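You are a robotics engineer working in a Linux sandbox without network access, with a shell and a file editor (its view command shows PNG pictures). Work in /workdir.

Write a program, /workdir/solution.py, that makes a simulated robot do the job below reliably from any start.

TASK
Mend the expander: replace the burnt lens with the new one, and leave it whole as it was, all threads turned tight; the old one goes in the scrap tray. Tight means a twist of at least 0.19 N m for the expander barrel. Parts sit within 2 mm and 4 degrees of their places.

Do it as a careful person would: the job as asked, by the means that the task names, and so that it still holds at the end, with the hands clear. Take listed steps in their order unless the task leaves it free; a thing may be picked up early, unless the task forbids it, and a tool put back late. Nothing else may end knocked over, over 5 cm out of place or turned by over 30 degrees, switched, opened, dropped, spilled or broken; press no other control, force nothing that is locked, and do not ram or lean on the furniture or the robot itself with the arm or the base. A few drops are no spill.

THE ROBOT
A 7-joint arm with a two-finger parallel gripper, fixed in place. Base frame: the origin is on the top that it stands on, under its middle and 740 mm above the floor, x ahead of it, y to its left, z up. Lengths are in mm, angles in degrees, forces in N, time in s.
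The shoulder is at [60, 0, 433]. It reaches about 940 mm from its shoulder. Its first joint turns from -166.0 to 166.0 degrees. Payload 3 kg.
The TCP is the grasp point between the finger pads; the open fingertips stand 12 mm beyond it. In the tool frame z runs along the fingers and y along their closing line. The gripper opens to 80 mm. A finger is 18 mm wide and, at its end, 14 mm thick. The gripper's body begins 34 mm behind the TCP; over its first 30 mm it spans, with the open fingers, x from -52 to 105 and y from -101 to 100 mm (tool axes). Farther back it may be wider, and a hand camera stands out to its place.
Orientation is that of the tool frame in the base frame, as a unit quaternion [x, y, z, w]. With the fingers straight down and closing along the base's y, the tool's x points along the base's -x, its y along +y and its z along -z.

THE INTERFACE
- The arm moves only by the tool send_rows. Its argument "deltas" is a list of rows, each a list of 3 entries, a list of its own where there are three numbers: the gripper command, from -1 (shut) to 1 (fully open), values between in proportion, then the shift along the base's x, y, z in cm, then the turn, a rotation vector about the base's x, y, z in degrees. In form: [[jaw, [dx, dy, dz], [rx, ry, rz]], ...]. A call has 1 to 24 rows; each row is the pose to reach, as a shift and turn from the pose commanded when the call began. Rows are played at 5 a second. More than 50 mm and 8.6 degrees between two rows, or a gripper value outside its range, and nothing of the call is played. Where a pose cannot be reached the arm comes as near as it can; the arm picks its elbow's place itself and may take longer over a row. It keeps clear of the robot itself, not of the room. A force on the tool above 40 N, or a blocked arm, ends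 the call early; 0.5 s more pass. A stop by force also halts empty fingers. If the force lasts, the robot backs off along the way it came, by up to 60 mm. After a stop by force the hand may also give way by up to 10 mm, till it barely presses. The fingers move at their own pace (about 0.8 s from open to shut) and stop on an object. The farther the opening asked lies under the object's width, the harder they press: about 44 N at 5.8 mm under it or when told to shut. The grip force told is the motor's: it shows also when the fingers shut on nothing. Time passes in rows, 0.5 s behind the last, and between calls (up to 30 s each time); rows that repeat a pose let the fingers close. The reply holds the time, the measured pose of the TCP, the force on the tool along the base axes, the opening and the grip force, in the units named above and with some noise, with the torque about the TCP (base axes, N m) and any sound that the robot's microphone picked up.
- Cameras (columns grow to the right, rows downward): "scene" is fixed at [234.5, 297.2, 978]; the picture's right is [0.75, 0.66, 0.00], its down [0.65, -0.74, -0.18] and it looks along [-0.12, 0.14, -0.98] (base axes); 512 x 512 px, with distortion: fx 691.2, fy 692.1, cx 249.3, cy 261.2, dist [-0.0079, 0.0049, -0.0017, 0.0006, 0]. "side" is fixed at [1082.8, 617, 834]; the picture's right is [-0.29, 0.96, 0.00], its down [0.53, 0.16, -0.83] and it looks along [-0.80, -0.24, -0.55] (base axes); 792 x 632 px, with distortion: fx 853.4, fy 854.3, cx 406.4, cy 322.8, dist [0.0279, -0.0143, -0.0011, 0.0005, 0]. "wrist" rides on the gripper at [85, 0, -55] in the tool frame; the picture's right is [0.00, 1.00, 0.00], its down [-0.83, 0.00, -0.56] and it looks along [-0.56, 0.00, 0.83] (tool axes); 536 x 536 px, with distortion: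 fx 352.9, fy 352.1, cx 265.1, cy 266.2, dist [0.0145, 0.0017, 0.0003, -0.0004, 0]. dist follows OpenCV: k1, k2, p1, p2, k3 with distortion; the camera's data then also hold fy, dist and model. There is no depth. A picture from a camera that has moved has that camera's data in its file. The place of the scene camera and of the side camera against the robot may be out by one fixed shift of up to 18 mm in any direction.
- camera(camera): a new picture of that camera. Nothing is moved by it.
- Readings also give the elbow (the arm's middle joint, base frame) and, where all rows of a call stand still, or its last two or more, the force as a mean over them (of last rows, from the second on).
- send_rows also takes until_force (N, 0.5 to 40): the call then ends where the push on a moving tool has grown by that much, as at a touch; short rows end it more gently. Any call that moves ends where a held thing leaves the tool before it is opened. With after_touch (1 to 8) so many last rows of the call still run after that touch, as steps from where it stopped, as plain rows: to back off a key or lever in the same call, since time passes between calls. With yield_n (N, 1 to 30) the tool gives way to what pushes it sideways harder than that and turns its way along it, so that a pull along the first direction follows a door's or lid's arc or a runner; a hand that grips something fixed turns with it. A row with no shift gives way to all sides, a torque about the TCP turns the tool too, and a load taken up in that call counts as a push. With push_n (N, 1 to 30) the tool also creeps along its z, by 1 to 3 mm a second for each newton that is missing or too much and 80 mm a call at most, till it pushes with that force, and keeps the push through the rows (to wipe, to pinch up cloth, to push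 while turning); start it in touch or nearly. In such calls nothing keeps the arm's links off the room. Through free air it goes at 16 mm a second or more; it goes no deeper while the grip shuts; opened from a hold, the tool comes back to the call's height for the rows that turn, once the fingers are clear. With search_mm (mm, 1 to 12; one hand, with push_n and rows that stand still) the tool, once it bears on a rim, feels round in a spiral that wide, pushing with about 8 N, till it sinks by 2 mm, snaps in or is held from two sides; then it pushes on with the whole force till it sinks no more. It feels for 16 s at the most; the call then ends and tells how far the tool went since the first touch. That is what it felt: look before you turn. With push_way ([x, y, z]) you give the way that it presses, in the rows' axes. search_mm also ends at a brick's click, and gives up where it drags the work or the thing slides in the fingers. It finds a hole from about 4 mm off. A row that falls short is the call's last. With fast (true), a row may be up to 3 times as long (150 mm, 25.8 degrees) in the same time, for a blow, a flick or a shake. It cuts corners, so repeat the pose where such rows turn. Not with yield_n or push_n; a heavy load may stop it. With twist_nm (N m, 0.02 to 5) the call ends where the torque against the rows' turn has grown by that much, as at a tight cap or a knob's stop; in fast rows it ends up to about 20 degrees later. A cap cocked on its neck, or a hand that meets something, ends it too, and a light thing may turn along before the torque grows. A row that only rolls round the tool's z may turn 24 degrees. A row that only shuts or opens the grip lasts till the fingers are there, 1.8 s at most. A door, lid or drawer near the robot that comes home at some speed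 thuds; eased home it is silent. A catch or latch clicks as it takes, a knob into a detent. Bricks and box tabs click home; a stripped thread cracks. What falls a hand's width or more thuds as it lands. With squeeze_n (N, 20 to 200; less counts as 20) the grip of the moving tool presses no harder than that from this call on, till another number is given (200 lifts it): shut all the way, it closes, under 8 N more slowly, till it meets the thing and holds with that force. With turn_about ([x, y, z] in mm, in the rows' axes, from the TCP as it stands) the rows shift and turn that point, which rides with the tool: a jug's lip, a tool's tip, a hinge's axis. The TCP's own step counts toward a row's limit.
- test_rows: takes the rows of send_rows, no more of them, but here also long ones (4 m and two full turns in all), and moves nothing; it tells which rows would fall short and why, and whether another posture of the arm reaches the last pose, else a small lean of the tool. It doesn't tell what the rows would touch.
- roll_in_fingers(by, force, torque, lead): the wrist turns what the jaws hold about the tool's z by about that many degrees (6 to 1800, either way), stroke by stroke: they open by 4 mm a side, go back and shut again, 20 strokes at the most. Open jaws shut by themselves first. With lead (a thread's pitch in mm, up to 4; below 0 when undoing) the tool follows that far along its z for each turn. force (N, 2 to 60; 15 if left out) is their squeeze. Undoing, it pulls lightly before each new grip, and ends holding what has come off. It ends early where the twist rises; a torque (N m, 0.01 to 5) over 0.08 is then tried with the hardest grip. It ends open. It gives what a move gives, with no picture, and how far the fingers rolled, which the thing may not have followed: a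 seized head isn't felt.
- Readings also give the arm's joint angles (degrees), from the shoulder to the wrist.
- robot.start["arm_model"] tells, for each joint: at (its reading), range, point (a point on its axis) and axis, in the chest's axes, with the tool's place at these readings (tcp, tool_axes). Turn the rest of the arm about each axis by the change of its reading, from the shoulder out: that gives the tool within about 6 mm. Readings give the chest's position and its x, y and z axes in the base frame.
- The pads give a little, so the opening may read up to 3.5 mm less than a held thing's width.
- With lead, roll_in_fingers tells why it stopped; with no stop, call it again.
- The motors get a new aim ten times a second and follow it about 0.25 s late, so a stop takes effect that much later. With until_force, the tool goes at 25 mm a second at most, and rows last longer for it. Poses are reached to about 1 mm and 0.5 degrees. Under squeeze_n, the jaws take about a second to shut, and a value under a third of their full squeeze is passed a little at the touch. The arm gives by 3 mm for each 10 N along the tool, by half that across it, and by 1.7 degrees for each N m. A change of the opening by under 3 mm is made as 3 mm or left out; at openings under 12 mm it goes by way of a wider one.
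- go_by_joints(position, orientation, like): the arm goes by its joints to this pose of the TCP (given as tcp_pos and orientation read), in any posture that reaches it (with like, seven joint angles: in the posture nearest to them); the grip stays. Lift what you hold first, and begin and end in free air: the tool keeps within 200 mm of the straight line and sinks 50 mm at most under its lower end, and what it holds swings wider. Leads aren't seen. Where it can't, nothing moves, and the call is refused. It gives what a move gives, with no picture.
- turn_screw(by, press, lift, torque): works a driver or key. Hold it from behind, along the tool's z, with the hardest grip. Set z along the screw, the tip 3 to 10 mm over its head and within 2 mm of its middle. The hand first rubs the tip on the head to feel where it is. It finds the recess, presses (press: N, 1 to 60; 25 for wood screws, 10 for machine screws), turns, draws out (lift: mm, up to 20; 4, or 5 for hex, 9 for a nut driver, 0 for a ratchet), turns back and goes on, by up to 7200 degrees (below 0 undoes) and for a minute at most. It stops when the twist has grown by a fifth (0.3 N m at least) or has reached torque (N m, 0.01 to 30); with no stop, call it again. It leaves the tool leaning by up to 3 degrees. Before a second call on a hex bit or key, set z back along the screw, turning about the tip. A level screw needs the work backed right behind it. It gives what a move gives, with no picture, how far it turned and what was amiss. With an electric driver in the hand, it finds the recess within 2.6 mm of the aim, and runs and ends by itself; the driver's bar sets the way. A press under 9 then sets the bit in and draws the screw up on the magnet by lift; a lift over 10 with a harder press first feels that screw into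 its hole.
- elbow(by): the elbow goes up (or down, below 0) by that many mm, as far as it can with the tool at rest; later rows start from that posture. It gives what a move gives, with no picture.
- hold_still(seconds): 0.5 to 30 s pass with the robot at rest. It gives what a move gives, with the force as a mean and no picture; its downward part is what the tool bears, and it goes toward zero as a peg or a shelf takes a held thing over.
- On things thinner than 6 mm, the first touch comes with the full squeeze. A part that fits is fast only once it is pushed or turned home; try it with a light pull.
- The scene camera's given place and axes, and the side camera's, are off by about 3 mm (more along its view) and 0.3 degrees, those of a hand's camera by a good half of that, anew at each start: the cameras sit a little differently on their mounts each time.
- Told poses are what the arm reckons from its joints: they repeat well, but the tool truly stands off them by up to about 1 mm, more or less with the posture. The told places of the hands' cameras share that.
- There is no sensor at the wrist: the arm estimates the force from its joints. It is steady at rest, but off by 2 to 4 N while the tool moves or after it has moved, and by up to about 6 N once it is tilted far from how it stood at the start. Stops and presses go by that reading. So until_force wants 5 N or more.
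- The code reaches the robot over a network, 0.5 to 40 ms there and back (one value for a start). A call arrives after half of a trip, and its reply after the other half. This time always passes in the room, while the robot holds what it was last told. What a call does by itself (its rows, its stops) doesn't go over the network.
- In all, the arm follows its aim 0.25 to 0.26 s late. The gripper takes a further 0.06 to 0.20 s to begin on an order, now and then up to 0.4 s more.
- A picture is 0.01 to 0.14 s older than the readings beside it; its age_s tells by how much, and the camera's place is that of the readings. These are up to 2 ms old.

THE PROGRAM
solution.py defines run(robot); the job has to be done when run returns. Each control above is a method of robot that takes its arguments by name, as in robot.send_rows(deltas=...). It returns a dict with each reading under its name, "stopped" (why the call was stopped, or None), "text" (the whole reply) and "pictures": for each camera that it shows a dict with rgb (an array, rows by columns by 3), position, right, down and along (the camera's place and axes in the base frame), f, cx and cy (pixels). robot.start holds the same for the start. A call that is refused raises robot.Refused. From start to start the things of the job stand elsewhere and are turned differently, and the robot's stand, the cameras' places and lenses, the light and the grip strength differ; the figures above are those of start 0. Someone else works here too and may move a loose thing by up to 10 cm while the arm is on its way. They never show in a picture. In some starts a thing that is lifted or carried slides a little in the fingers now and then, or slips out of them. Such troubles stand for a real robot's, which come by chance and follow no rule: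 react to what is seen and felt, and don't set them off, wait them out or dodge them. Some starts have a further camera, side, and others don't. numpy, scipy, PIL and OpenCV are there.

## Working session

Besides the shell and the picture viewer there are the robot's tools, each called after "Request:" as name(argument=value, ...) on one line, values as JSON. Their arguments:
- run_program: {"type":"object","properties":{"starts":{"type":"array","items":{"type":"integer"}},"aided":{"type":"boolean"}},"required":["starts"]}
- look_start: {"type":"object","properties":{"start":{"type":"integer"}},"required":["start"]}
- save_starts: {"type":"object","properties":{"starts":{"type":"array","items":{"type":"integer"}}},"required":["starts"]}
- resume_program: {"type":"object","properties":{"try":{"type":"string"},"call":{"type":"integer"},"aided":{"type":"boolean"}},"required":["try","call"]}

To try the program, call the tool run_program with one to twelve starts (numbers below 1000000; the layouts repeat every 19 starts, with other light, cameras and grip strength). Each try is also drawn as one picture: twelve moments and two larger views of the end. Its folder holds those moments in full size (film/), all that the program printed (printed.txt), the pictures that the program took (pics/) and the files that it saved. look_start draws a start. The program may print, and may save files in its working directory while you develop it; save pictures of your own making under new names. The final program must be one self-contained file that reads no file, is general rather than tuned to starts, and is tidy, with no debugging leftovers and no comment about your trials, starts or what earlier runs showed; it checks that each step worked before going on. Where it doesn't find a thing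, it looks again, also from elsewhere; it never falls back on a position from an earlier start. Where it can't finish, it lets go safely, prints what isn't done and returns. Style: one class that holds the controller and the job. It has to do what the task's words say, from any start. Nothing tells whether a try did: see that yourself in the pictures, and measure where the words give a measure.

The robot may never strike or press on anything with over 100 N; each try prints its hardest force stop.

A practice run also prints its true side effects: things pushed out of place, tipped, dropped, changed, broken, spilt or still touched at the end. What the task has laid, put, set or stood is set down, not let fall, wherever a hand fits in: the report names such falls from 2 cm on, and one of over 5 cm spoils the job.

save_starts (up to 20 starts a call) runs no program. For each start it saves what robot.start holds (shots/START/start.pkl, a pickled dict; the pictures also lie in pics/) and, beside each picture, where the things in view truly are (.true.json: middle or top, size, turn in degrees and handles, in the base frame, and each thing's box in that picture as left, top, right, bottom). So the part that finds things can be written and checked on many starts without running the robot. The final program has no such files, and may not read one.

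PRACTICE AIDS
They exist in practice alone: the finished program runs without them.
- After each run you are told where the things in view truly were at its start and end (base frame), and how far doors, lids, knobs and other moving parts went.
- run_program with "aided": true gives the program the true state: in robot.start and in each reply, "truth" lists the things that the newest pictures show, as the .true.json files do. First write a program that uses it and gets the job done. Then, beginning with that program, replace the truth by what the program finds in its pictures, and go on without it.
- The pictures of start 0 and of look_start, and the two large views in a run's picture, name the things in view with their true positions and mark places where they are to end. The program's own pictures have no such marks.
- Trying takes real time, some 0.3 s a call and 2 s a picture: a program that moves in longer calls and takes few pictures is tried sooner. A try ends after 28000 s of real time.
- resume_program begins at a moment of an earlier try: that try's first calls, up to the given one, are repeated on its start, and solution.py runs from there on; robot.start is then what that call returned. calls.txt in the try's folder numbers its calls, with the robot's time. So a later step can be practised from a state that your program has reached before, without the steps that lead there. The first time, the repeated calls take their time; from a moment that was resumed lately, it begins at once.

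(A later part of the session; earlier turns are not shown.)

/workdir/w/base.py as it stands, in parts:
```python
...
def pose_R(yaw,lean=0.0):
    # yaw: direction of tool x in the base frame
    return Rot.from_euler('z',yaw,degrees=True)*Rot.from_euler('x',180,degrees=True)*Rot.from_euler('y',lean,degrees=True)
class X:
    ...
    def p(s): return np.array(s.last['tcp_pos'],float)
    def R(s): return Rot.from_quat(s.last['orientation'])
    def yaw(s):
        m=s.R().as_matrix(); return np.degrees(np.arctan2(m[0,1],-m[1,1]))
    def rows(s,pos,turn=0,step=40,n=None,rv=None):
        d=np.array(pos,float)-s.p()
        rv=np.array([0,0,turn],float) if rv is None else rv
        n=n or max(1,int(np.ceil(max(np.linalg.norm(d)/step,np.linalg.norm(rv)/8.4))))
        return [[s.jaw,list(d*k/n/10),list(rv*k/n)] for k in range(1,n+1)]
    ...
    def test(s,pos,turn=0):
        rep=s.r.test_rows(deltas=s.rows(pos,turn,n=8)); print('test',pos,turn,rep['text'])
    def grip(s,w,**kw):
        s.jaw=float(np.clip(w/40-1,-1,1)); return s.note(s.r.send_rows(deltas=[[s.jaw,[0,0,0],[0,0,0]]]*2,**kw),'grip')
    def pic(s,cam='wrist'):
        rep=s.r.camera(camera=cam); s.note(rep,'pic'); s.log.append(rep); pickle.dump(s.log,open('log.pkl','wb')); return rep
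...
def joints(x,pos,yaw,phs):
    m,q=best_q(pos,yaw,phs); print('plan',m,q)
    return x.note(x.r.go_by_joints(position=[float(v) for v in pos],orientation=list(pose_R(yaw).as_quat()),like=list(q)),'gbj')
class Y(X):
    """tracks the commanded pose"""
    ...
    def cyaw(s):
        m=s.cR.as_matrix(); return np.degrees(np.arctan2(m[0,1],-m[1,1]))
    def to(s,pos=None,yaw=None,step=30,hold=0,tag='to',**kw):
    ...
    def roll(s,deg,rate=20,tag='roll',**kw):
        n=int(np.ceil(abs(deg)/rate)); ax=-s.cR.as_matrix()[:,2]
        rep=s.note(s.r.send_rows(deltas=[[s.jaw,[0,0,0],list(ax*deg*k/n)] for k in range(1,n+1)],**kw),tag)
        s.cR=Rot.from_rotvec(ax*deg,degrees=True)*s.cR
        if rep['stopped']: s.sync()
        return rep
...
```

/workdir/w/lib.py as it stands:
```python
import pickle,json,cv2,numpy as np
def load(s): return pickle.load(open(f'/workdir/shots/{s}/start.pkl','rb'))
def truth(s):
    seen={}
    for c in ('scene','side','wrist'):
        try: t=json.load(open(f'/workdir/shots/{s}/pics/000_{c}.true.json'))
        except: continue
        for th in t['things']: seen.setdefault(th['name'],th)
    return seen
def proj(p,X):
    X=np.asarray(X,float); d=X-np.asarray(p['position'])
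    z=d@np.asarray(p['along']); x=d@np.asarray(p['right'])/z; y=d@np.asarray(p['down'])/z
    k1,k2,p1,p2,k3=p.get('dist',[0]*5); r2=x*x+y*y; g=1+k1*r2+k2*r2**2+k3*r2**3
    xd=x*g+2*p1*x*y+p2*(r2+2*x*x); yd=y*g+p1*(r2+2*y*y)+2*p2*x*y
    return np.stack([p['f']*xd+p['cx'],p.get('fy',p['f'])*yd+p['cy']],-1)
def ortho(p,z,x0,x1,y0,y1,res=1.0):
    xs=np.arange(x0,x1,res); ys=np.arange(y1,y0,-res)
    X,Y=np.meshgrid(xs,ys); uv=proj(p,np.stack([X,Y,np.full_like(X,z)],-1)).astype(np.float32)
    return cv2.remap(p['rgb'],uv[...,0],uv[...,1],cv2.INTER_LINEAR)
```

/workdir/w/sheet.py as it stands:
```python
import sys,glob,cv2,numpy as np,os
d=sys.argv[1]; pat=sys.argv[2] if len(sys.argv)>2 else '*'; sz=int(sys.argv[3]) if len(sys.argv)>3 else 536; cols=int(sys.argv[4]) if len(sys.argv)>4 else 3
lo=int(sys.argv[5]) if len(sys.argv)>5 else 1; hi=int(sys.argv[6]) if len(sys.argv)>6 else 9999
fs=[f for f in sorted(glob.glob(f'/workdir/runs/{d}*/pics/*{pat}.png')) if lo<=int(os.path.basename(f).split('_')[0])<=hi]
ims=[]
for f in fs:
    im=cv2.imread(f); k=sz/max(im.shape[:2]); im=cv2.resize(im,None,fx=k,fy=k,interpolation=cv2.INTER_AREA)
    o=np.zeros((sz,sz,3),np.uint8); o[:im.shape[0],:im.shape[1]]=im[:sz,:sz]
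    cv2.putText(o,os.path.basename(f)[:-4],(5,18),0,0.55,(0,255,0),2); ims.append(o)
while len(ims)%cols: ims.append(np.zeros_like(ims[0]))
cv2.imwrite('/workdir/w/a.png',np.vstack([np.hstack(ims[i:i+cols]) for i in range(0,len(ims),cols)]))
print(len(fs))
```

Request:
resume_program(try="005_start2", call=63, aided=true)

```text
start 2: the program ran to its end; ended at 215 s after 81 calls; force stops 0; side effects: exp barrel is still touched; picture: runs/010_start2/film.png
truly, at the start (base frame, mm): new lens middle [262.0, -25.0, 9.0], turned 94.0 degrees; output lens middle [280.0, 47.0, 83.0], turned 0.0 degrees; pressure ring middle [280.0, 47.0, 95.0], turned 0.0 degrees; expander barrel middle [280.0, 47.0, 69.0], turned 0.0 degrees; exp scrap top [495.0, 92.0, 4.0], turned -2.0 degrees; scrap tray middle [495.0, 92.0, 13.0], turned -2.0 degrees; slotted post middle [635.0, 157.0, 55.0], turned -2.0 degrees; guard roof middle [670.0, 12.0, 16.0], turned 0.0 degrees; beam dump middle [725.0, 157.0, 18.0], turned 0.0 degrees
truly, at the end (base frame, mm): new lens middle [262.0, -25.0, 9.0], turned 94.0 degrees; spacer tube middle [280.0, 47.0, 65.0], turned 0.0 degrees; output lens middle [280.0, 47.0, 83.0], turned 0.0 degrees; pressure ring middle [280.0, 47.0, 95.0], turned 0.0 degrees; expander barrel middle [280.0, 47.0, 69.0], turned 99.0 degrees; burnt lens middle [280.0, 47.0, 46.0], turned 0.0 degrees; exp scrap top [495.0, 92.0, 4.0], turned -2.0 degrees; scrap tray middle [495.0, 92.0, 13.0], turned -2.0 degrees; expander leaflet middle [165.0, 327.0, 133.0], turned -12.0 degrees; slotted post middle [635.0, 157.0, 55.0], turned -2.0 degrees; guard roof middle [670.0, 12.0, 16.0], turned 0.0 degrees
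w -90.1 z [-0.0, -0.003, -1.0] F [-4.0, -2.0, 0.8] T [0.05, 0.0, -0.08] w 53.8 26.9 q [-60, 34, 41, 164, -116, 24, 4] 
       {'name': 'expander barrel', 'centre': [280.0, 47.0, 70.0], 'size': [54.0, 54.0, 77.0], 'yaw': 88.0, 'tilt': 0, 'foot_top_z': [31.0, 109.0]}
to t 192.9 p [279.9, 47.0, 87.8] yaw -89.8 z [0.0, -0.0, -1.0] F [-2.7, -1.5, -2.4] T [0.01, 0.11, -0.09] w 53.8 26.1 q [-59, 34, 41, 164, -116, 24, 4] 
grip t 194.0 p [279.9, 47.0, 87.8] yaw -89.8 z [0.0, -0.0, -1.0] F [-1.3, -0.4, -2.3] T [0.04, 0.03, -0.08] w 65.7 0.0 q [-59, 34, 41, 164, -116, 24, 4] 
roll t 196.3 p [280.4, 46.6, 88.4] yaw 90.5 z [-0.003, -0.0, -1.0] F [-1.1, 0.5, -0.4] T [0.07, 0.01, -0.07] w 65.7 0.0 q [-9, 25, 4, 156, -135, 2, -139] 
grip t 197.9 p [279.7, 46.6, 88.0] yaw 90.0 z [-0.003, 0.0, -1.0] F [-2.6, 1.6, 6.7] T [0.12, -0.38, -0.06] w 53.8 26.6 q [-9, 25, 4, 156, -135, 3, -139] 
to t 199.3 p [279.7, 46.6, 87.9] yaw 90.0 z [-0.004, 0.001, -1.0] F [-1.5, 1.4, 15.8] T [-0.17, -0.25, -0.01] w 53.8 26.8 q [-9, 25, 4, 156, -135, 3, -139] 
screw t 202.9 p [279.7, 47.4, 87.6] yaw -90.2 z [0.003, -0.0, -1.0] F [-2.1, -1.4, 7.1] T [-0.08, 0.12, -0.03] w 53.8 26.8 q [-60, 34, 41, 164, -116, 25, 4] 
       {'name': 'expander barrel', 'centre': [280.0, 47.0, 69.0], 'size': [54.0, 54.0, 77.0], 'yaw': -92.0, 'tilt': 0, 'foot_top_z': [31.0, 108.0]}
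to t 203.7 p [279.7, 47.4, 87.6] yaw -90.0 z [0.001, 0.001, -1.0] F [-1.9, -0.1, 5.0] T [-0.31, -0.03, 0.04] w 53.8 27.1 q [-60, 34, 41, 164, -116, 24, 3] 
grip t 206.6 p [279.7, 47.4, 88.5] yaw -90.2 z [0.001, 0.001, -1.0] F [0.6, 1.3, -1.5] T [-0.14, 0.15, 0.01] w 65.7 0.2 q [-61, 34, 41, 164, -116, 24, 3] 
roll t 208.9 p [279.9, 46.9, 88.0] yaw 90.6 z [0.0, 0.0, -1.0] F [-1.0, 0.0, -0.1] T [0.04, 0.06, -0.08] w 65.7 0.0 q [-10, 25, 5, 156, -135, 3, -140] 
grip t 210.4 p [279.6, 47.0, 87.8] yaw 90.2 z [-0.001, 0.001, -1.0] F [-1.8, -1.4, 3.3] T [-0.17, -0.18, -0.07] w 53.8 26.8 q [-10, 25, 5, 156, -135, 3, -140] 
to t 211.3 p [279.5, 47.1, 87.8] yaw 90.1 z [-0.001, 0.001, -1.0] F [0.2, -0.4, 1.0] T [0.22, 0.51, -0.19] w 53.8 26.2 q [-10, 25, 5, 156, -135, 3, -139] 
screw t 215.3 p [279.8, 46.9, 87.3] yaw -78.6 z [0.002, -0.001, -1.0] F [-1.7, -1.7, 2.1] T [0.14, 0.04, 0.23] w 53.8 26.9 q [-59, 33, 40, 164, -116, 23, -6] stopped in row 15: the torque grew by the amount asked; the commanded 
       {'name': 'expander barrel', 'centre': [280.0, 47.0, 69.0], 'size': [54.0, 54.0, 77.0], 'yaw': 99.0, 'tilt': 0, 'foot_top_z': [30.0, 108.0]}
```

```bash
cd /workdir; grep -v -e taken -e '^grip' -e '^to ' -e '^roll' runs/010_start2/printed.txt | sed 's/ w [0-9. ]*q/ q/; s/ q \[[^]]*\]//' | cut -c1-190
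```

```text
start t 95.4 p [279.9, 47.5, 175.1] yaw -0.1 z [-0.0, -0.004, -1.0] F [0.5, 0.3, -2.7] T [-0.05, 0.24, -0.01] 
== 0 0
above t 96.5 p [279.7, 47.6, 164.3] yaw -0.1 z [0.002, -0.004, -1.0] F [-0.5, 0.5, -2.0] T [-0.03, 0.08, 0.02] 
touch t 100.3 p [279.8, 47.1, 148.1] yaw -0.1 z [-0.0, -0.004, -1.0] F [-1.9, 1.4, -1.1] T [-0.05, -0.05, 0.07] 
       [280.0, 47.0, 130.0] 0 {'name': 'pressure ring', 'centre': [280.0, 47.0, 95.0], 'size': [42.0, 42.0, 15.0], 'yaw': 0.0, 'tilt': 0, 'foot_top_z': [87.0, 102.0]}
== 1.5 0
above t 103.2 p [281.3, 46.7, 164.2] yaw -0.1 z [0.002, -0.004, -1.0] F [-0.4, 1.5, -4.0] T [-0.12, 0.13, 0.0] 
touch t 106.9 p [281.0, 47.0, 148.1] yaw -0.1 z [-0.0, -0.004, -1.0] F [0.1, 0.7, -2.1] T [0.03, 0.08, 0.0] 
       [281.0, 47.0, 130.0] 0 {'name': 'pressure ring', 'centre': [281.0, 47.0, 95.0], 'size': [42.0, 42.0, 15.0], 'yaw': 0.0, 'tilt': 0, 'foot_top_z': [87.0, 102.0]}
== 3 0
above t 109.6 p [281.9, 47.3, 163.9] yaw -0.1 z [0.002, -0.004, -1.0] F [-0.5, 0.5, -3.1] T [-0.1, 0.05, -0.07] 
touch t 111.6 p [282.6, 47.2, 159.2] yaw -0.1 z [-0.0, -0.004, -1.0] F [-0.1, -1.1, -2.1] T [0.13, 0.1, -0.07] stopped in row 7: the force on the tool changed by as much as was aske
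       [283.0, 47.0, 141.0] 0 {'name': 'pressure ring', 'centre': [281.0, 47.0, 95.0], 'size': [42.0, 42.0, 15.0], 'yaw': 0.0, 'tilt': 0, 'foot_top_z': [87.0, 102.0]}
== -1.5 0
above t 113.7 p [278.8, 46.9, 164.0] yaw 0.3 z [-0.002, 0.006, -1.0] F [1.0, -0.7, -3.6] T [0.09, 0.17, -0.02] 
touch t 115.6 p [278.3, 47.2, 159.5] yaw 0.3 z [-0.004, 0.006, -1.0] F [0.7, -0.1, -1.3] T [0.02, 0.18, 0.03] stopped in row 7: the force on the tool changed by as much as was aske
       [279.0, 47.0, 141.0] 0 {'name': 'pressure ring', 'centre': [281.0, 47.0, 95.0], 'size': [42.0, 42.0, 15.0], 'yaw': 0.0, 'tilt': 0, 'foot_top_z': [87.0, 102.0]}
== -3 0
above t 117.7 p [277.2, 46.7, 164.1] yaw -0.2 z [0.002, -0.004, -1.0] F [1.0, -0.2, -3.7] T [0.07, 0.16, -0.08] 
touch t 119.6 p [276.9, 46.7, 159.4] yaw -0.2 z [-0.0, -0.004, -1.0] F [-1.1, 0.1, -2.3] T [0.02, 0.0, -0.08] stopped in row 7: the force on the tool changed by as much as was aske
       [277.0, 47.0, 141.0] 0 {'name': 'pressure ring', 'centre': [281.0, 47.0, 95.0], 'size': [42.0, 42.0, 15.0], 'yaw': 0.0, 'tilt': 0, 'foot_top_z': [87.0, 102.0]}
above t 121.7 p [279.5, 46.9, 164.3] yaw -0.2 z [0.002, -0.004, -1.0] F [-1.4, -1.4, -3.4] T [0.11, -0.09, -0.06] 
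touch t 126.2 p [279.6, 47.2, 104.0] yaw 0.0 z [0.004, 0.006, -1.0] F [-0.2, 0.1, -3.3] T [-0.05, 0.08, 0.0] 
touch t 129.4 p [279.7, 46.8, 91.8] yaw -0.1 z [0.004, -0.0, -1.0] F [2.3, -0.4, -3.2] T [0.99, 0.2, -0.05] stopped in row 13: the force on the tool changed by as much as was ask
      new lens [262.0, -25.0, 9.0] [42.0, 42.0, 18.0] 94.0 0 [0.0, 18.0]
      spacer tube [280.0, 47.0, 65.0] [42.0, 42.0, 29.0] 0.0 0 [50.0, 79.0]
      output lens [280.0, 47.0, 83.0] [42.0, 42.0, 18.0] 0.0 0 [74.0, 92.0]
      pressure ring [280.0, 47.0, 95.0] [42.0, 42.0, 15.0] 0.0 0 [87.0, 102.0]
      expander barrel [280.0, 47.0, 73.0] [54.0, 54.0, 77.0] 90.0 0 [34.0, 112.0]
      burnt lens [280.0, 47.0, 46.0] [42.0, 42.0, 18.0] 0.0 0 [37.0, 55.0]
      new lens [262.0, -25.0, 9.0] [42.0, 42.0, 18.0] 94.0 0 [0.0, 18.0]
      spacer tube [280.0, 47.0, 65.0] [42.0, 42.0, 29.0] 0.0 0 [50.0, 79.0]
      output lens [280.0, 47.0, 83.0] [42.0, 42.0, 18.0] 0.0 0 [74.0, 92.0]
      pressure ring [280.0, 47.0, 95.0] [42.0, 42.0, 15.0] 0.0 0 [87.0, 102.0]
      expander barrel [280.0, 47.0, 73.0] [54.0, 54.0, 77.0] 90.0 0 [34.0, 112.0]
      burnt lens [280.0, 47.0, 46.0] [42.0, 42.0, 18.0] 0.0 0 [37.0, 55.0]
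screw t 139.5 p [279.8, 46.8, 90.7] yaw -90.3 z [0.001, -0.004, -1.0] F [-1.8, -2.8, 3.6] T [-0.11, 0.34, -0.08] 
       {'name': 'expander barrel', 'centre': [280.0, 47.0, 72.0], 'size': [54.0, 54.0, 77.0], 'yaw': -91.0, 'tilt': 0, 'foot_top_z': [34.0, 111.0]}
screw t 149.6 p [279.9, 46.7, 89.9] yaw -90.2 z [0.003, -0.0, -1.0] F [-3.0, -4.3, 4.1] T [-0.13, -0.18, 0.06] 
       {'name': 'expander barrel', 'centre': [280.0, 47.0, 72.0], 'size': [54.0, 54.0, 77.0], 'yaw': 89.0, 'tilt': 0, 'foot_top_z': [33.0, 111.0]}
screw t 160.2 p [279.7, 46.7, 89.7] yaw -90.2 z [0.003, -0.0, -1.0] F [-3.3, -1.5, 1.8] T [-0.12, 0.1, -0.08] 
       {'name': 'expander barrel', 'centre': [280.0, 47.0, 71.0], 'size': [54.0, 54.0, 77.0], 'yaw': -91.0, 'tilt': 0, 'foot_top_z': [33.0, 110.0]}
screw t 170.1 p [279.7, 47.0, 89.4] yaw -89.9 z [0.001, -0.004, -1.0] F [-3.9, 0.5, 3.3] T [-0.06, 0.07, 0.11] 
       {'name': 'expander barrel', 'centre': [280.0, 47.0, 71.0], 'size': [54.0, 54.0, 77.0], 'yaw': 89.0, 'tilt': 0, 'foot_top_z': [32.0, 110.0]}
screw t 181.8 p [279.6, 46.8, 88.5] yaw -89.9 z [0.001, -0.004, -1.0] F [-1.3, -0.3, 5.4] T [-0.12, 0.13, -0.02] 
       {'name': 'expander barrel', 'centre': [280.0, 47.0, 70.0], 'size': [54.0, 54.0, 77.0], 'yaw': -91.0, 'tilt': 0, 'foot_top_z': [32.0, 109.0]}
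screw t 192.1 p [279.9, 47.0, 87.8] yaw -90.1 z [-0.0, -0.003, -1.0] F [-4.0, -2.0, 0.8] T [0.05, 0.0, -0.08] 
       {'name': 'expander barrel', 'centre': [280.0, 47.0, 70.0], 'size': [54.0, 54.0, 77.0], 'yaw': 88.0, 'tilt': 0, 'foot_top_z': [31.0, 109.0]}
screw t 202.9 p [279.7, 47.4, 87.6] yaw -90.2 z [0.003, -0.0, -1.0] F [-2.1, -1.4, 7.1] T [-0.08, 0.12, -0.03] 
       {'name': 'expander barrel', 'centre': [280.0, 47.0, 69.0], 'size': [54.0, 54.0, 77.0], 'yaw': -92.0, 'tilt': 0, 'foot_top_z': [31.0, 108.0]}
screw t 215.3 p [279.8, 46.9, 87.3] yaw -78.6 z [0.002, -0.001, -1.0] F [-1.7, -1.7, 2.1] T [0.14, 0.04, 0.23] stopped in row 15: the torque grew by the amount asked; the commanded 
       {'name': 'expander barrel', 'centre': [280.0, 47.0, 69.0], 'size': [54.0, 54.0, 77.0], 'yaw': 99.0, 'tilt': 0, 'foot_top_z': [30.0, 108.0]}
```

```bash
cd /workdir; tail -1 runs/010_start2/calls.txt; cat w/kin0.py w/base.py > solution.py; cat >> solution.py <<'E'
def run(robot):
    x=Y(robot); x.jaw=-1
    x.grip(0,squeeze_n=60)
    for i in range(30):
        rep=x.roll(-2.5,rate=1.25,tag='pic')
        h=robot.hold_still(seconds=1.0)
        if i%3==2: x.pic()
        print('yaw %.1f cmd %.1f'%(x.yaw(),x.cyaw()),rep['wrist_torque'][2],h['wrist_torque'][2],x.truth['expander barrel']['yaw'] if i%3==2 else '',[l for l in (rep['text']+'\n'+h['text']).split('\n') if 'sound' in l or 'heard' in l or 'crack' in l],rep['stopped'])
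    print(h['text'])
E
```

```text
144 215.3 s camera
```

Request:
resume_program(try="010_start2", call=144, aided=true)

```text
start 2: the program ran to its end; ended at 291 s after 71 calls; force stops 0; side effects: exp barrel is still touched; picture: runs/011_start2/film.png
truly, at the start (base frame, mm): new lens middle [262.0, -25.0, 9.0], turned 94.0 degrees; output lens middle [280.0, 47.0, 83.0], turned 0.0 degrees; pressure ring middle [280.0, 47.0, 95.0], turned 0.0 degrees; expander barrel middle [280.0, 47.0, 69.0], turned 0.0 degrees; exp scrap top [495.0, 92.0, 4.0], turned -2.0 degrees; scrap tray middle [495.0, 92.0, 13.0], turned -2.0 degrees; slotted post middle [635.0, 157.0, 55.0], turned -2.0 degrees; guard roof middle [670.0, 12.0, 16.0], turned 0.0 degrees; beam dump middle [725.0, 157.0, 18.0], turned 0.0 degrees
truly, at the end (base frame, mm): new lens middle [262.0, -25.0, 9.0], turned 94.0 degrees; spacer tube middle [280.0, 47.0, 65.0], turned 0.0 degrees; output lens middle [280.0, 47.0, 83.0], turned 0.0 degrees; pressure ring middle [280.0, 47.0, 95.0], turned 0.0 degrees; expander barrel middle [280.0, 47.0, 69.0], turned 89.0 degrees; burnt lens middle [280.0, 47.0, 46.0], turned 0.0 degrees; exp scrap top [495.0, 92.0, 4.0], turned -2.0 degrees; scrap tray middle [495.0, 92.0, 13.0], turned -2.0 degrees; expander leaflet middle [165.0, 327.0, 133.0], turned -12.0 degrees; slotted post middle [635.0, 157.0, 55.0], turned -2.0 degrees; guard roof middle [670.0, 12.0, 16.0], turned 0.0 degrees
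start t 215.3 p [279.6, 47.0, 87.1] yaw -78.6 z [0.002, -0.001, -1.0] F [-1.7, -2.5, -0.9] T [0.38, 0.3, -0.24] w 53.8 26.9 q [-59, 33, 40, 164, -116, 24, -6] 
grip t 216.3 p [279.6, 47.0, 87.1] yaw -78.2 z [0.002, -0.001, -1.0] F [-0.5, -1.0, -0.6] T [0.46, 0.13, -0.01] w 53.8 44.9 q [-58, 33, 40, 164, -116, 23, -6] 
yaw -80.3 cmd -81.1 0.29 -0.06  [] None
yaw -82.6 cmd -83.6 0.04 0.03  [] None
yaw -85.4 cmd -86.1 0.3 0.27 92.0 [] None
yaw -87.6 cmd -88.6 0.08 0.35  [] None
yaw -88.7 cmd -91.1 1.22 1.06  [] None
yaw -91.6 cmd -93.6 0.88 1.01 90.0 [] None
yaw -94.5 cmd -96.1 0.86 0.73  [] None
yaw -96.8 cmd -98.6 0.67 0.59  [] None
yaw -100.0 cmd -101.1 0.1 0.14 90.0 [] None
yaw -101.6 cmd -103.6 0.68 0.67  [] None
yaw -103.2 cmd -106.1 1.06 0.99  [] None
yaw -105.8 cmd -108.6 1.34 1.01 89.0 [] None
yaw -109.2 cmd -111.1 0.98 0.8  [] None
yaw -111.2 cmd -113.6 0.95 0.81  [] None
yaw -114.1 cmd -116.1 1.15 1.16 90.0 [] None
yaw -116.8 cmd -118.6 0.97 0.77  [] None
yaw -119.6 cmd -121.1 0.55 0.44  [] None
yaw -122.5 cmd -123.6 0.47 0.32 90.0 [] None
yaw -124.2 cmd -126.1 0.53 1.09  [] None
yaw -126.0 cmd -128.6 1.19 0.96  [] None
yaw -128.3 cmd -131.1 1.34 1.03 89.0 [] None
yaw -130.9 cmd -133.6 1.13 0.9  [] None
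yaw -133.7 cmd -136.1 1.05 0.88  [] None
yaw -136.7 cmd -138.6 0.74 0.86 90.0 [] None
yaw -139.3 cmd -141.1 0.7 0.72  [] None
yaw -142.3 cmd -143.6 0.57 0.3  [] None
yaw -145.2 cmd -146.1 0.34 0.48 90.0 [] None
yaw -146.8 cmd -148.6 1.03 0.58  [] None
yaw -148.4 cmd -151.1 1.22 0.93  [] None
yaw -151.0 cmd -153.6 1.24 1.03 89.0 [] None
time_s: 290.6
tcp_pos: [279.0, 46.9, 87.9]
orientation: [-0.249, 0.969, 0.0, 0.0]
contact_force: [-3.3, -1.0, 1.2]
mean force: [-3.92, -2.44, 5.42]
wrist_torque: [-0.22, 0.29, 1.03]
width: 53.4
finger_force: 42.9
joint angles: [-74.7, 42.6, 49.9, 166.0, -115.3, 34.9, 57.7]
elbow: [188.0, -227.1, 630.0]
chest position: [0.1, 0.1, 433.1]
chest axes: [[1.0, 0.0, 0.0], [0.0, 1.0, -0.0001], [0.0, 0.0001, 1.0]]
```

```bash
cd /workdir; cat w/kin0.py w/base.py > solution.py; cat >> solution.py <<'E'
def run(robot):
    x=Y(robot)
    joints(x,[260,100,190],0,range(90,166,5)); x.cp=np.array([260,100,190.]); x.cR=pose_R(0)
    x.grip(55)
    for y in (100,):
        x.to([230,y,55],0)
        for xx in (205,200,195,190,185,180): x.test([xx,y,55])
        x.pic('side'); x.pic('scene')
        x.to([175,y,55],0,step=3,until_force=6,tag='touch'); x.pic('side'); x.pic('scene'); x.pic()
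        x.to([230,y,55],0)
E
```

```text
(no output)
```

Request:
run_program(starts=[15], aided=true)

```text
start 15: the program ran to its end; ended at 10 s after 16 calls; force stops 2, the hardest at 41 N; side effects: none; picture: runs/012_start15/film.png
truly, at the start (base frame, mm): new lens middle [384.0, 212.0, 9.0], turned -87.0 degrees; output lens middle [200.0, 196.0, 83.0], turned 45.0 degrees; pressure ring middle [200.0, 196.0, 95.0], turned 45.0 degrees; expander barrel middle [200.0, 196.0, 69.0], turned 45.0 degrees; exp scrap top [305.0, 326.0, 4.0], turned -137.0 degrees; expander leaflet middle [61.0, 472.0, 133.0], turned 44.0 degrees; scrap tray middle [305.0, 326.0, 13.0], turned -137.0 degrees; slotted post middle [373.0, 525.0, 55.0], turned 43.0 degrees
truly, at the end (base frame, mm): new lens middle [384.0, 212.0, 9.0], turned -87.0 degrees; output lens middle [200.0, 196.0, 83.0], turned 45.0 degrees; pressure ring middle [200.0, 196.0, 95.0], turned 45.0 degrees; expander barrel middle [200.0, 196.0, 69.0], turned 45.0 degrees; exp scrap top [305.0, 326.0, 4.0], turned -137.0 degrees; scrap tray middle [305.0, 326.0, 13.0], turned -137.0 degrees; expander leaflet middle [61.0, 472.0, 133.0], turned 44.0 degrees; guard roof middle [501.0, 447.0, 16.0], turned 45.0 degrees; slotted post middle [373.0, 525.0, 55.0], turned 43.0 degrees
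start t 0.0 p [210.6, 317.1, 390.9] yaw -179.9 z [0.0, 0.0, -1.0] F [0.0, 0.0, 0.0] T [0.0, 0.0, 0.0] w 80.0 0.2 q [63, -32, 1, 156, 0, 56, 63] 
plan 13.795674787173663 [  81.29   10.99  -64.92  158.78 -148.33  -19.2   -13.43]
gbj t 4.3 p [260.0, 99.9, 189.9] yaw 0.1 z [0.002, 0.004, -1.0] F [-0.8, -1.3, 0.4] T [-0.01, -0.05, 0.01] w 80.0 0.0 q [81, 10, -65, 159, -147, -19, -14] 
grip t 5.6 p [260.0, 100.0, 189.9] yaw 0.0 z [0.002, 0.004, -1.0] F [-0.6, -1.2, 0.6] T [-0.03, -0.05, -0.04] w 55.0 0.1 q [81, 10, -65, 159, -147, -19, -14] 
to t 7.7 p [234.5, 100.8, 73.6] yaw -0.1 z [-0.004, -0.002, -1.0] F [1.6, -2.4, 3.6] T [0.31, 0.12, -0.08] w 55.0 0.1 q [-1, 29, 11, 158, -140, 9, -30] stopped in row 5: the force on the tool passed its limit at 40 N (the 
test [205, 100, 55] 0 every row is in reach
test [200, 100, 55] 0 every row is in reach
test [195, 100, 55] 0 would fall short: row 8 (row 8: the arm would meet the robot's body; short by 5.0 mm and 0.0 degrees; no clear posture reaches the last pose from here; it does with the tool turned by [-11.0, 11.0, 0.0] degrees about the base axes)
test [190, 100, 55] 0 would fall short: row 7, 8 (row 7: the arm would meet the robot's body; short by 4.0 mm and 0.0 degrees; no clear posture reaches the last pose from here; it does with the tool turned by [-11.0, 11.0, 0.0] degrees about the base axes)
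test [185, 100, 55] 0 would fall short: row 7, 8 (row 7: the arm would meet the robot's body; short by 6.0 mm and 0.0 degrees; no clear posture reaches the last pose from here; it does with the tool turned by [-11.0, 11.0, 0.0] degrees about the base axes)
test [180, 100, 55] 0 would fall short: row 7, 8 (row 7: the arm would meet the robot's body; short by 6.0 mm and 0.0 degrees; no clear posture reaches the last pose from here; it does with the tool turned by [0.0, 15.0, 0.0] degrees about the base axes)
touch t 8.7 p [234.1, 100.7, 73.6] yaw -0.2 z [-0.004, -0.002, -1.0] F [1.1, -0.9, -1.3] T [0.01, 0.11, 0.01] w 55.0 0.1 q [-1, 29, 12, 158, -140, 9, -29] stopped in row 2: the force on the tool changed by as much as was aske
to t 9.8 p [233.0, 103.4, 67.8] yaw -0.9 z [-0.025, 0.078, -0.997] F [0.9, -1.9, -1.0] T [0.14, 0.12, 0.04] w 55.0 0.1 q [-10, 32, 17, 157, -148, 8, -25] stopped in row 1: the force on the tool passed its limit at 41 N (the
```

```bash
cd /workdir; cat w/kin0.py w/base.py > solution.py; cat >> solution.py <<'E'
def run(robot):
    x=Y(robot)
    joints(x,[290,40,190],0,range(90,166,5)); x.cp=np.array([290,40,190.]); x.cR=pose_R(0)
    x.grip(55)
    x.to([290,40,55],0); x.to([230,40,55],0)
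    def ok(p,yaw,lean):
        rv=(pose_R(yaw,lean)*x.R().inv()).as_rotvec(degrees=True)
        return 'every row' in robot.test_rows(deltas=x.rows(p,n=6,rv=rv))['text']
    for z,yaw,lean in ((55,0,0),(58,0,0),(62,0,0),(70,0,0),(80,0,0),(55,5,0),(55,-5,0),(55,0,5),(55,0,-5),(55,0,-10)):
        lo,hi=170,230
        for k in range(6):
            m=(lo+hi)/2
            if ok([m,40,z],yaw,lean): hi=m
            else: lo=m
        print(z,yaw,lean,'limit x',hi, pose_R(yaw,lean).as_matrix()[:,2])
    x.to([200,40,55],0,step=5,until_force=6,tag='touch'); x.pic('side'); x.pic('scene')
    x.to([185,40,55],0,step=3,until_force=6,tag='touch'); x.pic('side'); x.pic('scene')
E
```

```text
(no output)
```

Request:
run_program(starts=[15], aided=true)

```text
start 15: the program ran to its end; ended at 11 s after 70 calls; force stops 0; side effects: none; picture: runs/013_start15/film.png
truly, at the start (base frame, mm): new lens middle [384.0, 212.0, 9.0], turned -87.0 degrees; output lens middle [200.0, 196.0, 83.0], turned 45.0 degrees; pressure ring middle [200.0, 196.0, 95.0], turned 45.0 degrees; expander barrel middle [200.0, 196.0, 69.0], turned 45.0 degrees; exp scrap top [305.0, 326.0, 4.0], turned -137.0 degrees; expander leaflet middle [61.0, 472.0, 133.0], turned 44.0 degrees; scrap tray middle [305.0, 326.0, 13.0], turned -137.0 degrees; slotted post middle [373.0, 525.0, 55.0], turned 43.0 degrees
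truly, at the end (base frame, mm): new lens middle [384.0, 212.0, 9.0], turned -87.0 degrees; output lens middle [200.0, 196.0, 83.0], turned 45.0 degrees; pressure ring middle [200.0, 196.0, 95.0], turned 45.0 degrees; expander barrel middle [200.0, 196.0, 69.0], turned 45.0 degrees; exp scrap top [305.0, 326.0, 4.0], turned -137.0 degrees; scrap tray middle [305.0, 326.0, 13.0], turned -137.0 degrees; expander leaflet middle [61.0, 472.0, 133.0], turned 44.0 degrees
start t 0.0 p [210.6, 317.1, 390.9] yaw -179.9 z [0.0, 0.0, -1.0] F [0.0, 0.0, 0.0] T [0.0, 0.0, 0.0] w 80.0 0.2 q [63, -32, 1, 156, 0, 56, 63] 
plan 12.979115635832382 [  61.31   11.99  -61.37  157.05 -147.81  -20.02  -30.13]
gbj t 4.3 p [290.2, 39.5, 189.8] yaw 0.2 z [0.0, 0.0, -1.0] F [-0.1, -0.8, 0.1] T [-0.03, 0.06, 0.01] w 80.0 0.0 q [60, 11, -60, 157, -148, -19, -29] 
grip t 5.6 p [289.7, 40.0, 189.4] yaw -0.2 z [0.0, -0.0, -1.0] F [0.8, -1.2, 0.2] T [-0.01, 0.07, 0.08] w 55.0 0.1 q [60, 11, -60, 157, -148, -19, -29] 
to t 7.4 p [290.3, 40.8, 54.9] yaw -0.2 z [0.002, -0.0, -1.0] F [-0.1, -0.6, 0.8] T [0.05, -0.02, -0.06] w 55.0 0.0 q [-18, 33, 10, 152, -136, 8, -52] 
to t 8.3 p [230.0, 40.4, 55.5] yaw -0.2 z [0.004, -0.0, -1.0] F [0.7, 1.5, -2.1] T [-0.28, -0.11, 0.12] w 55.0 0.0 q [-26, 34, 16, 160, -146, 16, -44] 
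55 0 0 limit x 203.75 [ 0. -0. -1.]
58 0 0 limit x 204.6875 [ 0. -0. -1.]
62 0 0 limit x 205.625 [ 0. -0. -1.]
70 0 0 limit x 208.4375 [ 0. -0. -1.]
80 0 0 limit x 210.3125 [ 0. -0. -1.]
55 5 0 limit x 202.8125 [ 0. -0. -1.]
55 -5 0 limit x 203.75 [-0. -0. -1.]
55 0 5 limit x 208.4375 [ 0.09 -0.   -1.  ]
55 0 -5 limit x 198.125 [-0.09 -0.   -1.  ]
55 0 -10 limit x 192.5 [-0.17 -0.   -0.98]
touch t 10.4 p [206.8, 39.7, 55.0] yaw -0.2 z [0.002, -0.0, -1.0] F [0.0, -1.0, -0.1] T [0.1, 0.14, 0.02] w 55.0 0.1 q [-28, 34, 17, 163, -149, 19, -42] 
     ["out of reach, approached as far as the arm can: row 6 (row 6: the arm would meet the robot's body; short by 7.0 mm and 0.0 degrees)"]
touch t 11.3 p [206.9, 39.7, 55.0] yaw -0.2 z [0.002, -0.0, -1.0] F [0.0, -1.0, -0.2] T [0.11, 0.14, 0.02] w 55.0 0.0 q [-28, 34, 17, 163, -149, 19, -42] 
     ["out of reach, approached as far as the arm can: row 2 (row 2: the arm would meet the robot's body; short by 6.0 mm and 0.0 degrees)"]
```

```bash
cd /workdir/w; cat > aim.py <<'E'
from lib import *
np.set_printoptions(precision=0,suppress=True,linewidth=200)
for s in range(19):
    d=load(s); p=d['pictures']['scene']; T=truth(s)
    a=p['position']-p['along']*p['position'][2]/p['along'][2]
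    b=T['expander barrel']; c=np.array(b['centre'][:2]); y=np.radians(b['yaw']); M=np.array([[np.cos(y),np.sin(y)],[-np.sin(y),np.cos(y)]])
    f=lambda v:M@(np.array(v[:2])-c)
    pol=lambda v:'%d@%d'%(np.hypot(v[0]-60,v[1]),np.degrees(np.arctan2(v[1],v[0]-60)))
    print(s,'aim',f(a),pol(a),'exp',pol(c),'lens',f(T['new lens']['centre']),pol(T['new lens']['centre']),'tray',f(T['exp scrap']['top']),pol(T['exp scrap']['top']),'leaf',f(T['expander leaflet']['centre']) if 'expander leaflet' in T else None,'shoulder',f([60,0]),'tcp',f(d['tcp_pos']))
E
python3 aim.py
```

```text
0 aim [108.  81.] 438@83 exp 303@83 lens [122. -76.] 377@62 tray [141. 101.] 477@82 leaf None shoulder [-238. -190.] tcp [ 127. -228.]
1 aim [64. 48.] 354@-76 exp 282@-82 lens [195. -67.] 475@-93 tray [171.  66.] 462@-77 leaf None shoulder [-280.  -37.] tcp [200. -21.]
2 aim [-50.  14.] 180@19 exp 224@12 lens [-18. -72.] 203@-7 tray [215.  45.] 444@11 leaf None shoulder [-220.  -47.] tcp [193. -67.]
3 aim [ 68. -96.] 292@10 exp 264@33 lens [  17. -153.] 237@-1 tray [131.  28.] 392@26 leaf [ 23. 282.] shoulder [-220. -147.] tcp [-44. 247.]
4 aim [23. 22.] 308@-79 exp 282@-82 lens [ 0. 83.] 304@-66 tray [209.  78.] 502@-76 leaf [-30. 267.] shoulder [-280.  -37.] tcp [135.  12.]
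5 aim [ -12. -100.] 229@55 exp 275@75 lens [-1. 91.] 331@89 tray [  64. -153.] 301@42 leaf [-21. 272.] shoulder [-238. -140.] tcp [163. 116.]
6 aim [77. 13.] 360@-81 exp 282@-82 lens [ 13. -93.] 298@-100 tray [157.  21.] 440@-82 leaf [ 75. 287.] shoulder [-280.  -37.] tcp [ 18. 286.]
7 aim [ 32. -87.] 252@2 exp 240@23 lens [  67. -114.] 287@-3 tray [139.  27.] 379@19 leaf [ 24. 291.] shoulder [-220.  -97.] tcp [184.  44.]
8 aim [ 89. -58.] 352@66 exp 303@83 lens [ 109. -140.] 350@53 tray [182. -24.] 451@66 leaf [-30. 213.] shoulder [-238. -190.] tcp [187.  70.]
9 aim [114.   8.] 403@74 exp 303@83 lens [ 136. -100.] 383@58 tray [167.  48.] 469@75 leaf None shoulder [-238. -190.] tcp [ 237. -157.]
10 aim [-62.  35.] 178@27 exp 224@12 lens [ 98. -68.] 318@-3 tray [216. -34.] 436@1 leaf None shoulder [-220.  -47.] tcp [ 139. -226.]
11 aim [  7. -50.] 287@-92 exp 282@-82 lens [76. 71.] 372@-73 tray [168. -67.] 449@-93 leaf [ 11. 240.] shoulder [-280.  -37.] tcp [210.  28.]
12 aim [ 32. -20.] 379@72 exp 342@74 lens [ 19. 104.] 349@91 tray [213.  24.] 547@82 leaf [117. 284.] shoulder [-330.   93.] tcp [ 86. -96.]
13 aim [142. -10.] 363@5 exp 224@12 lens [161. -76.] 382@-4 tray [121.  77.] 362@19 leaf [129. 294.] shoulder [-220.  -47.] tcp [191.  30.]
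14 aim [117.  -4.] 398@-85 exp 282@-82 lens [169. -59.] 449@-92 tray [122. 109.] 427@-70 leaf None shoulder [-280.  -37.] tcp [ 205. -222.]
15 aim [ 44. -20.] 282@48 exp 240@54 lens [ 141. -119.] 387@33 tray [166.  18.] 407@53 leaf [ 97. 293.] shoulder [-238.  -40.] tcp [93. 78.]
16 aim [34. 33.] 321@-77 exp 282@-82 lens [118. -70.] 399@-94 tray [156.  91.] 454@-73 leaf [ -6. 284.] shoulder [-280.  -37.] tcp [152. 215.]
17 aim [ -5. -48.] 274@-92 exp 282@-82 lens [-26.  89.] 283@-63 tray [186.   4.] 467@-84 leaf [-121.  258.] shoulder [-280.  -37.] tcp [98. 11.]
18 aim [ 12. -90.] 231@1 exp 240@23 lens [  -7. -161.] 222@-16 tray [198.  49.] 442@19 leaf [-71. 287.] shoulder [-220.  -97.] tcp [112.  19.]
```

```bash
cd /workdir; cat > w/s1.py <<'E'
import numpy as np, pickle
from scipy.spatial.transform import Rotation
np.set_printoptions(precision=1,suppress=True,linewidth=200)
def upright(yaw, lean=0.0):
    return Rotation.from_euler("ZXY", [yaw, 180, lean], degrees=True).as_matrix()
def heading(a):
    return np.array([np.cos(np.radians(a)), np.sin(np.radians(a))])
class A:
    def __init__(self, robot):
        self.robot=robot; self.now=robot.start
        m=robot.start['arm_model']; ax=np.array(robot.start['chest axes'],float); o=np.array(robot.start['chest position'],float)
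        self.zero=np.array(m['at']); self.limits=np.array(m['range']).T
        self.pivots=np.array(m['point'])@ax+o; self.axes=np.array(m['axis'])@ax; self.axes/=np.linalg.norm(self.axes,axis=1,keepdims=True)
        self.tcp0=np.array(m['tcp'])@ax+o; self.tool0=Rotation.from_quat(robot.start['orientation']).as_matrix()
    def forward(self,q):
        n=len(q); rot=np.tile(np.eye(3),(n,1,1)); shift=np.zeros((n,3)); pivots=[]; axes=[]
        for j in range(7):
            pivots.append(rot@self.pivots[j]+shift); axes.append(rot@self.axes[j])
            rot=rot@Rotation.from_rotvec(np.outer(q[:,j]-self.zero[j],self.axes[j]),degrees=True).as_matrix()
            shift=pivots[-1]-rot@self.pivots[j]
        return rot@self.tcp0+shift, rot@self.tool0, np.stack(pivots,1), np.stack(axes,1)
    def solve(self,q,pos,rot,rounds=30):
        for _ in range(rounds):
            tcp,tool,piv,ax=self.forward(q)
            err=np.hstack([pos-tcp,200*Rotation.from_matrix(rot@tool.transpose(0,2,1)).as_rotvec()])
            jac=np.concatenate([np.cross(ax,tcp[:,None]-piv),200*ax],2)
            step=np.degrees(jac@np.linalg.solve(jac.transpose(0,2,1)@jac+25*np.eye(6),err[...,None]))[...,0]
            q=np.clip(q+step/np.maximum(1,np.abs(step).max(1,keepdims=True)/20),*self.limits)
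        return q,np.linalg.norm(err,axis=1)
    def joints(self,pos,rot,like):
        self.now=self.robot.go_by_joints(position=[float(v) for v in pos],orientation=list(Rotation.from_matrix(rot).as_quat()),like=[float(v) for v in like])
        print('gbj',self.now['time_s'],self.now['tcp_pos'],np.array(like),self.now['joint angles'],self.now['stopped'])
def run(robot):
    a=A(robot); p=robot.start['pictures']['scene']
    aim=p['position']-p['along']*p['position'][2]/p['along'][2]
    az=np.degrees(np.arctan2(aim[1],aim[0]-60)); log=[]
    up=400-a.now['tcp_pos'][2]
    a.now=robot.send_rows(deltas=[[1,[0,0,up/40*k],[0,0,0]] for k in range(1,5)])
    for d in (-22,0,22):
        pos=np.r_[np.array([60,0])+380*heading(az+d),400]; rot=upright(az+d+180,20)
        q,e=a.solve(np.array([[az+d,-20,0,145,0,35,0.]]),pos,rot)
        print(e,rot[:,2])
        a.joints(pos,rot,q[0]); log.append(robot.camera(camera='wrist'))
    log.append(robot.camera(camera='scene'))
    pickle.dump(log,open('log.pkl','wb'))
E
cp w/s1.py solution.py
```

```text
(no output)
```

Request:
run_program(starts=[5], aided=true)

```text
start 5: the program ran to its end; ended at 7 s after 8 calls; force stops 0; side effects: none; picture: runs/014_start5/film.png
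truly, at the start (base frame, mm): new lens middle [64.0, 331.0, 9.0], turned -2.0 degrees; output lens middle [129.0, 267.0, 83.0], turned 45.0 degrees; pressure ring middle [129.0, 267.0, 95.0], turned 45.0 degrees; expander barrel middle [129.0, 267.0, 69.0], turned 45.0 degrees; exp scrap top [282.0, 204.0, 4.0], turned -112.0 degrees; slotted post middle [303.0, 595.0, 55.0], turned 43.0 degrees; expander leaflet middle [-78.0, 444.0, 133.0], turned 54.0 degrees; beam dump middle [366.0, 659.0, 18.0], turned 45.0 degrees; guard roof middle [430.0, 518.0, 16.0], turned 45.0 degrees; scrap tray middle [282.0, 204.0, 13.0], turned -112.0 degrees
truly, at the end (base frame, mm): new lens middle [64.0, 331.0, 9.0], turned -2.0 degrees; output lens middle [129.0, 267.0, 83.0], turned 45.0 degrees; pressure ring middle [129.0, 267.0, 95.0], turned 45.0 degrees; expander barrel middle [129.0, 267.0, 69.0], turned 45.0 degrees; exp scrap top [282.0, 204.0, 4.0], turned -112.0 degrees; expander leaflet middle [-78.0, 444.0, 133.0], turned 54.0 degrees; slotted post middle [303.0, 595.0, 55.0], turned 43.0 degrees; scrap tray middle [282.0, 204.0, 13.0], turned -112.0 degrees
[0.] [-0.3 -0.2 -0.9]
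gbj 3.9 [378.7, 206.9, 399.9] [ 33.1 -14.7  -0.  137.    0.   77.8  -0. ] [32.7, -14.8, 0.4, 137.0, 0.0, 77.7, -0.1] None
[0.] [-0.2 -0.3 -0.9]
gbj 5.3 [276.9, 311.7, 399.7] [ 55.1 -14.7  -0.  137.    0.   77.8  -0. ] [51.2, -14.8, 3.7, 137.1, 0.9, 77.7, -0.7] None
[0.] [-0.1 -0.3 -0.9]
gbj 6.8 [144.7, 369.9, 399.5] [ 77.1 -14.7  -0.  137.    0.   77.8  -0. ] [74.9, -15.0, 2.0, 137.2, 0.5, 77.5, -0.3] None
```

```bash
cd /workdir; python3 w/sheet.py 014 '' 450 4
```

```text
4
```

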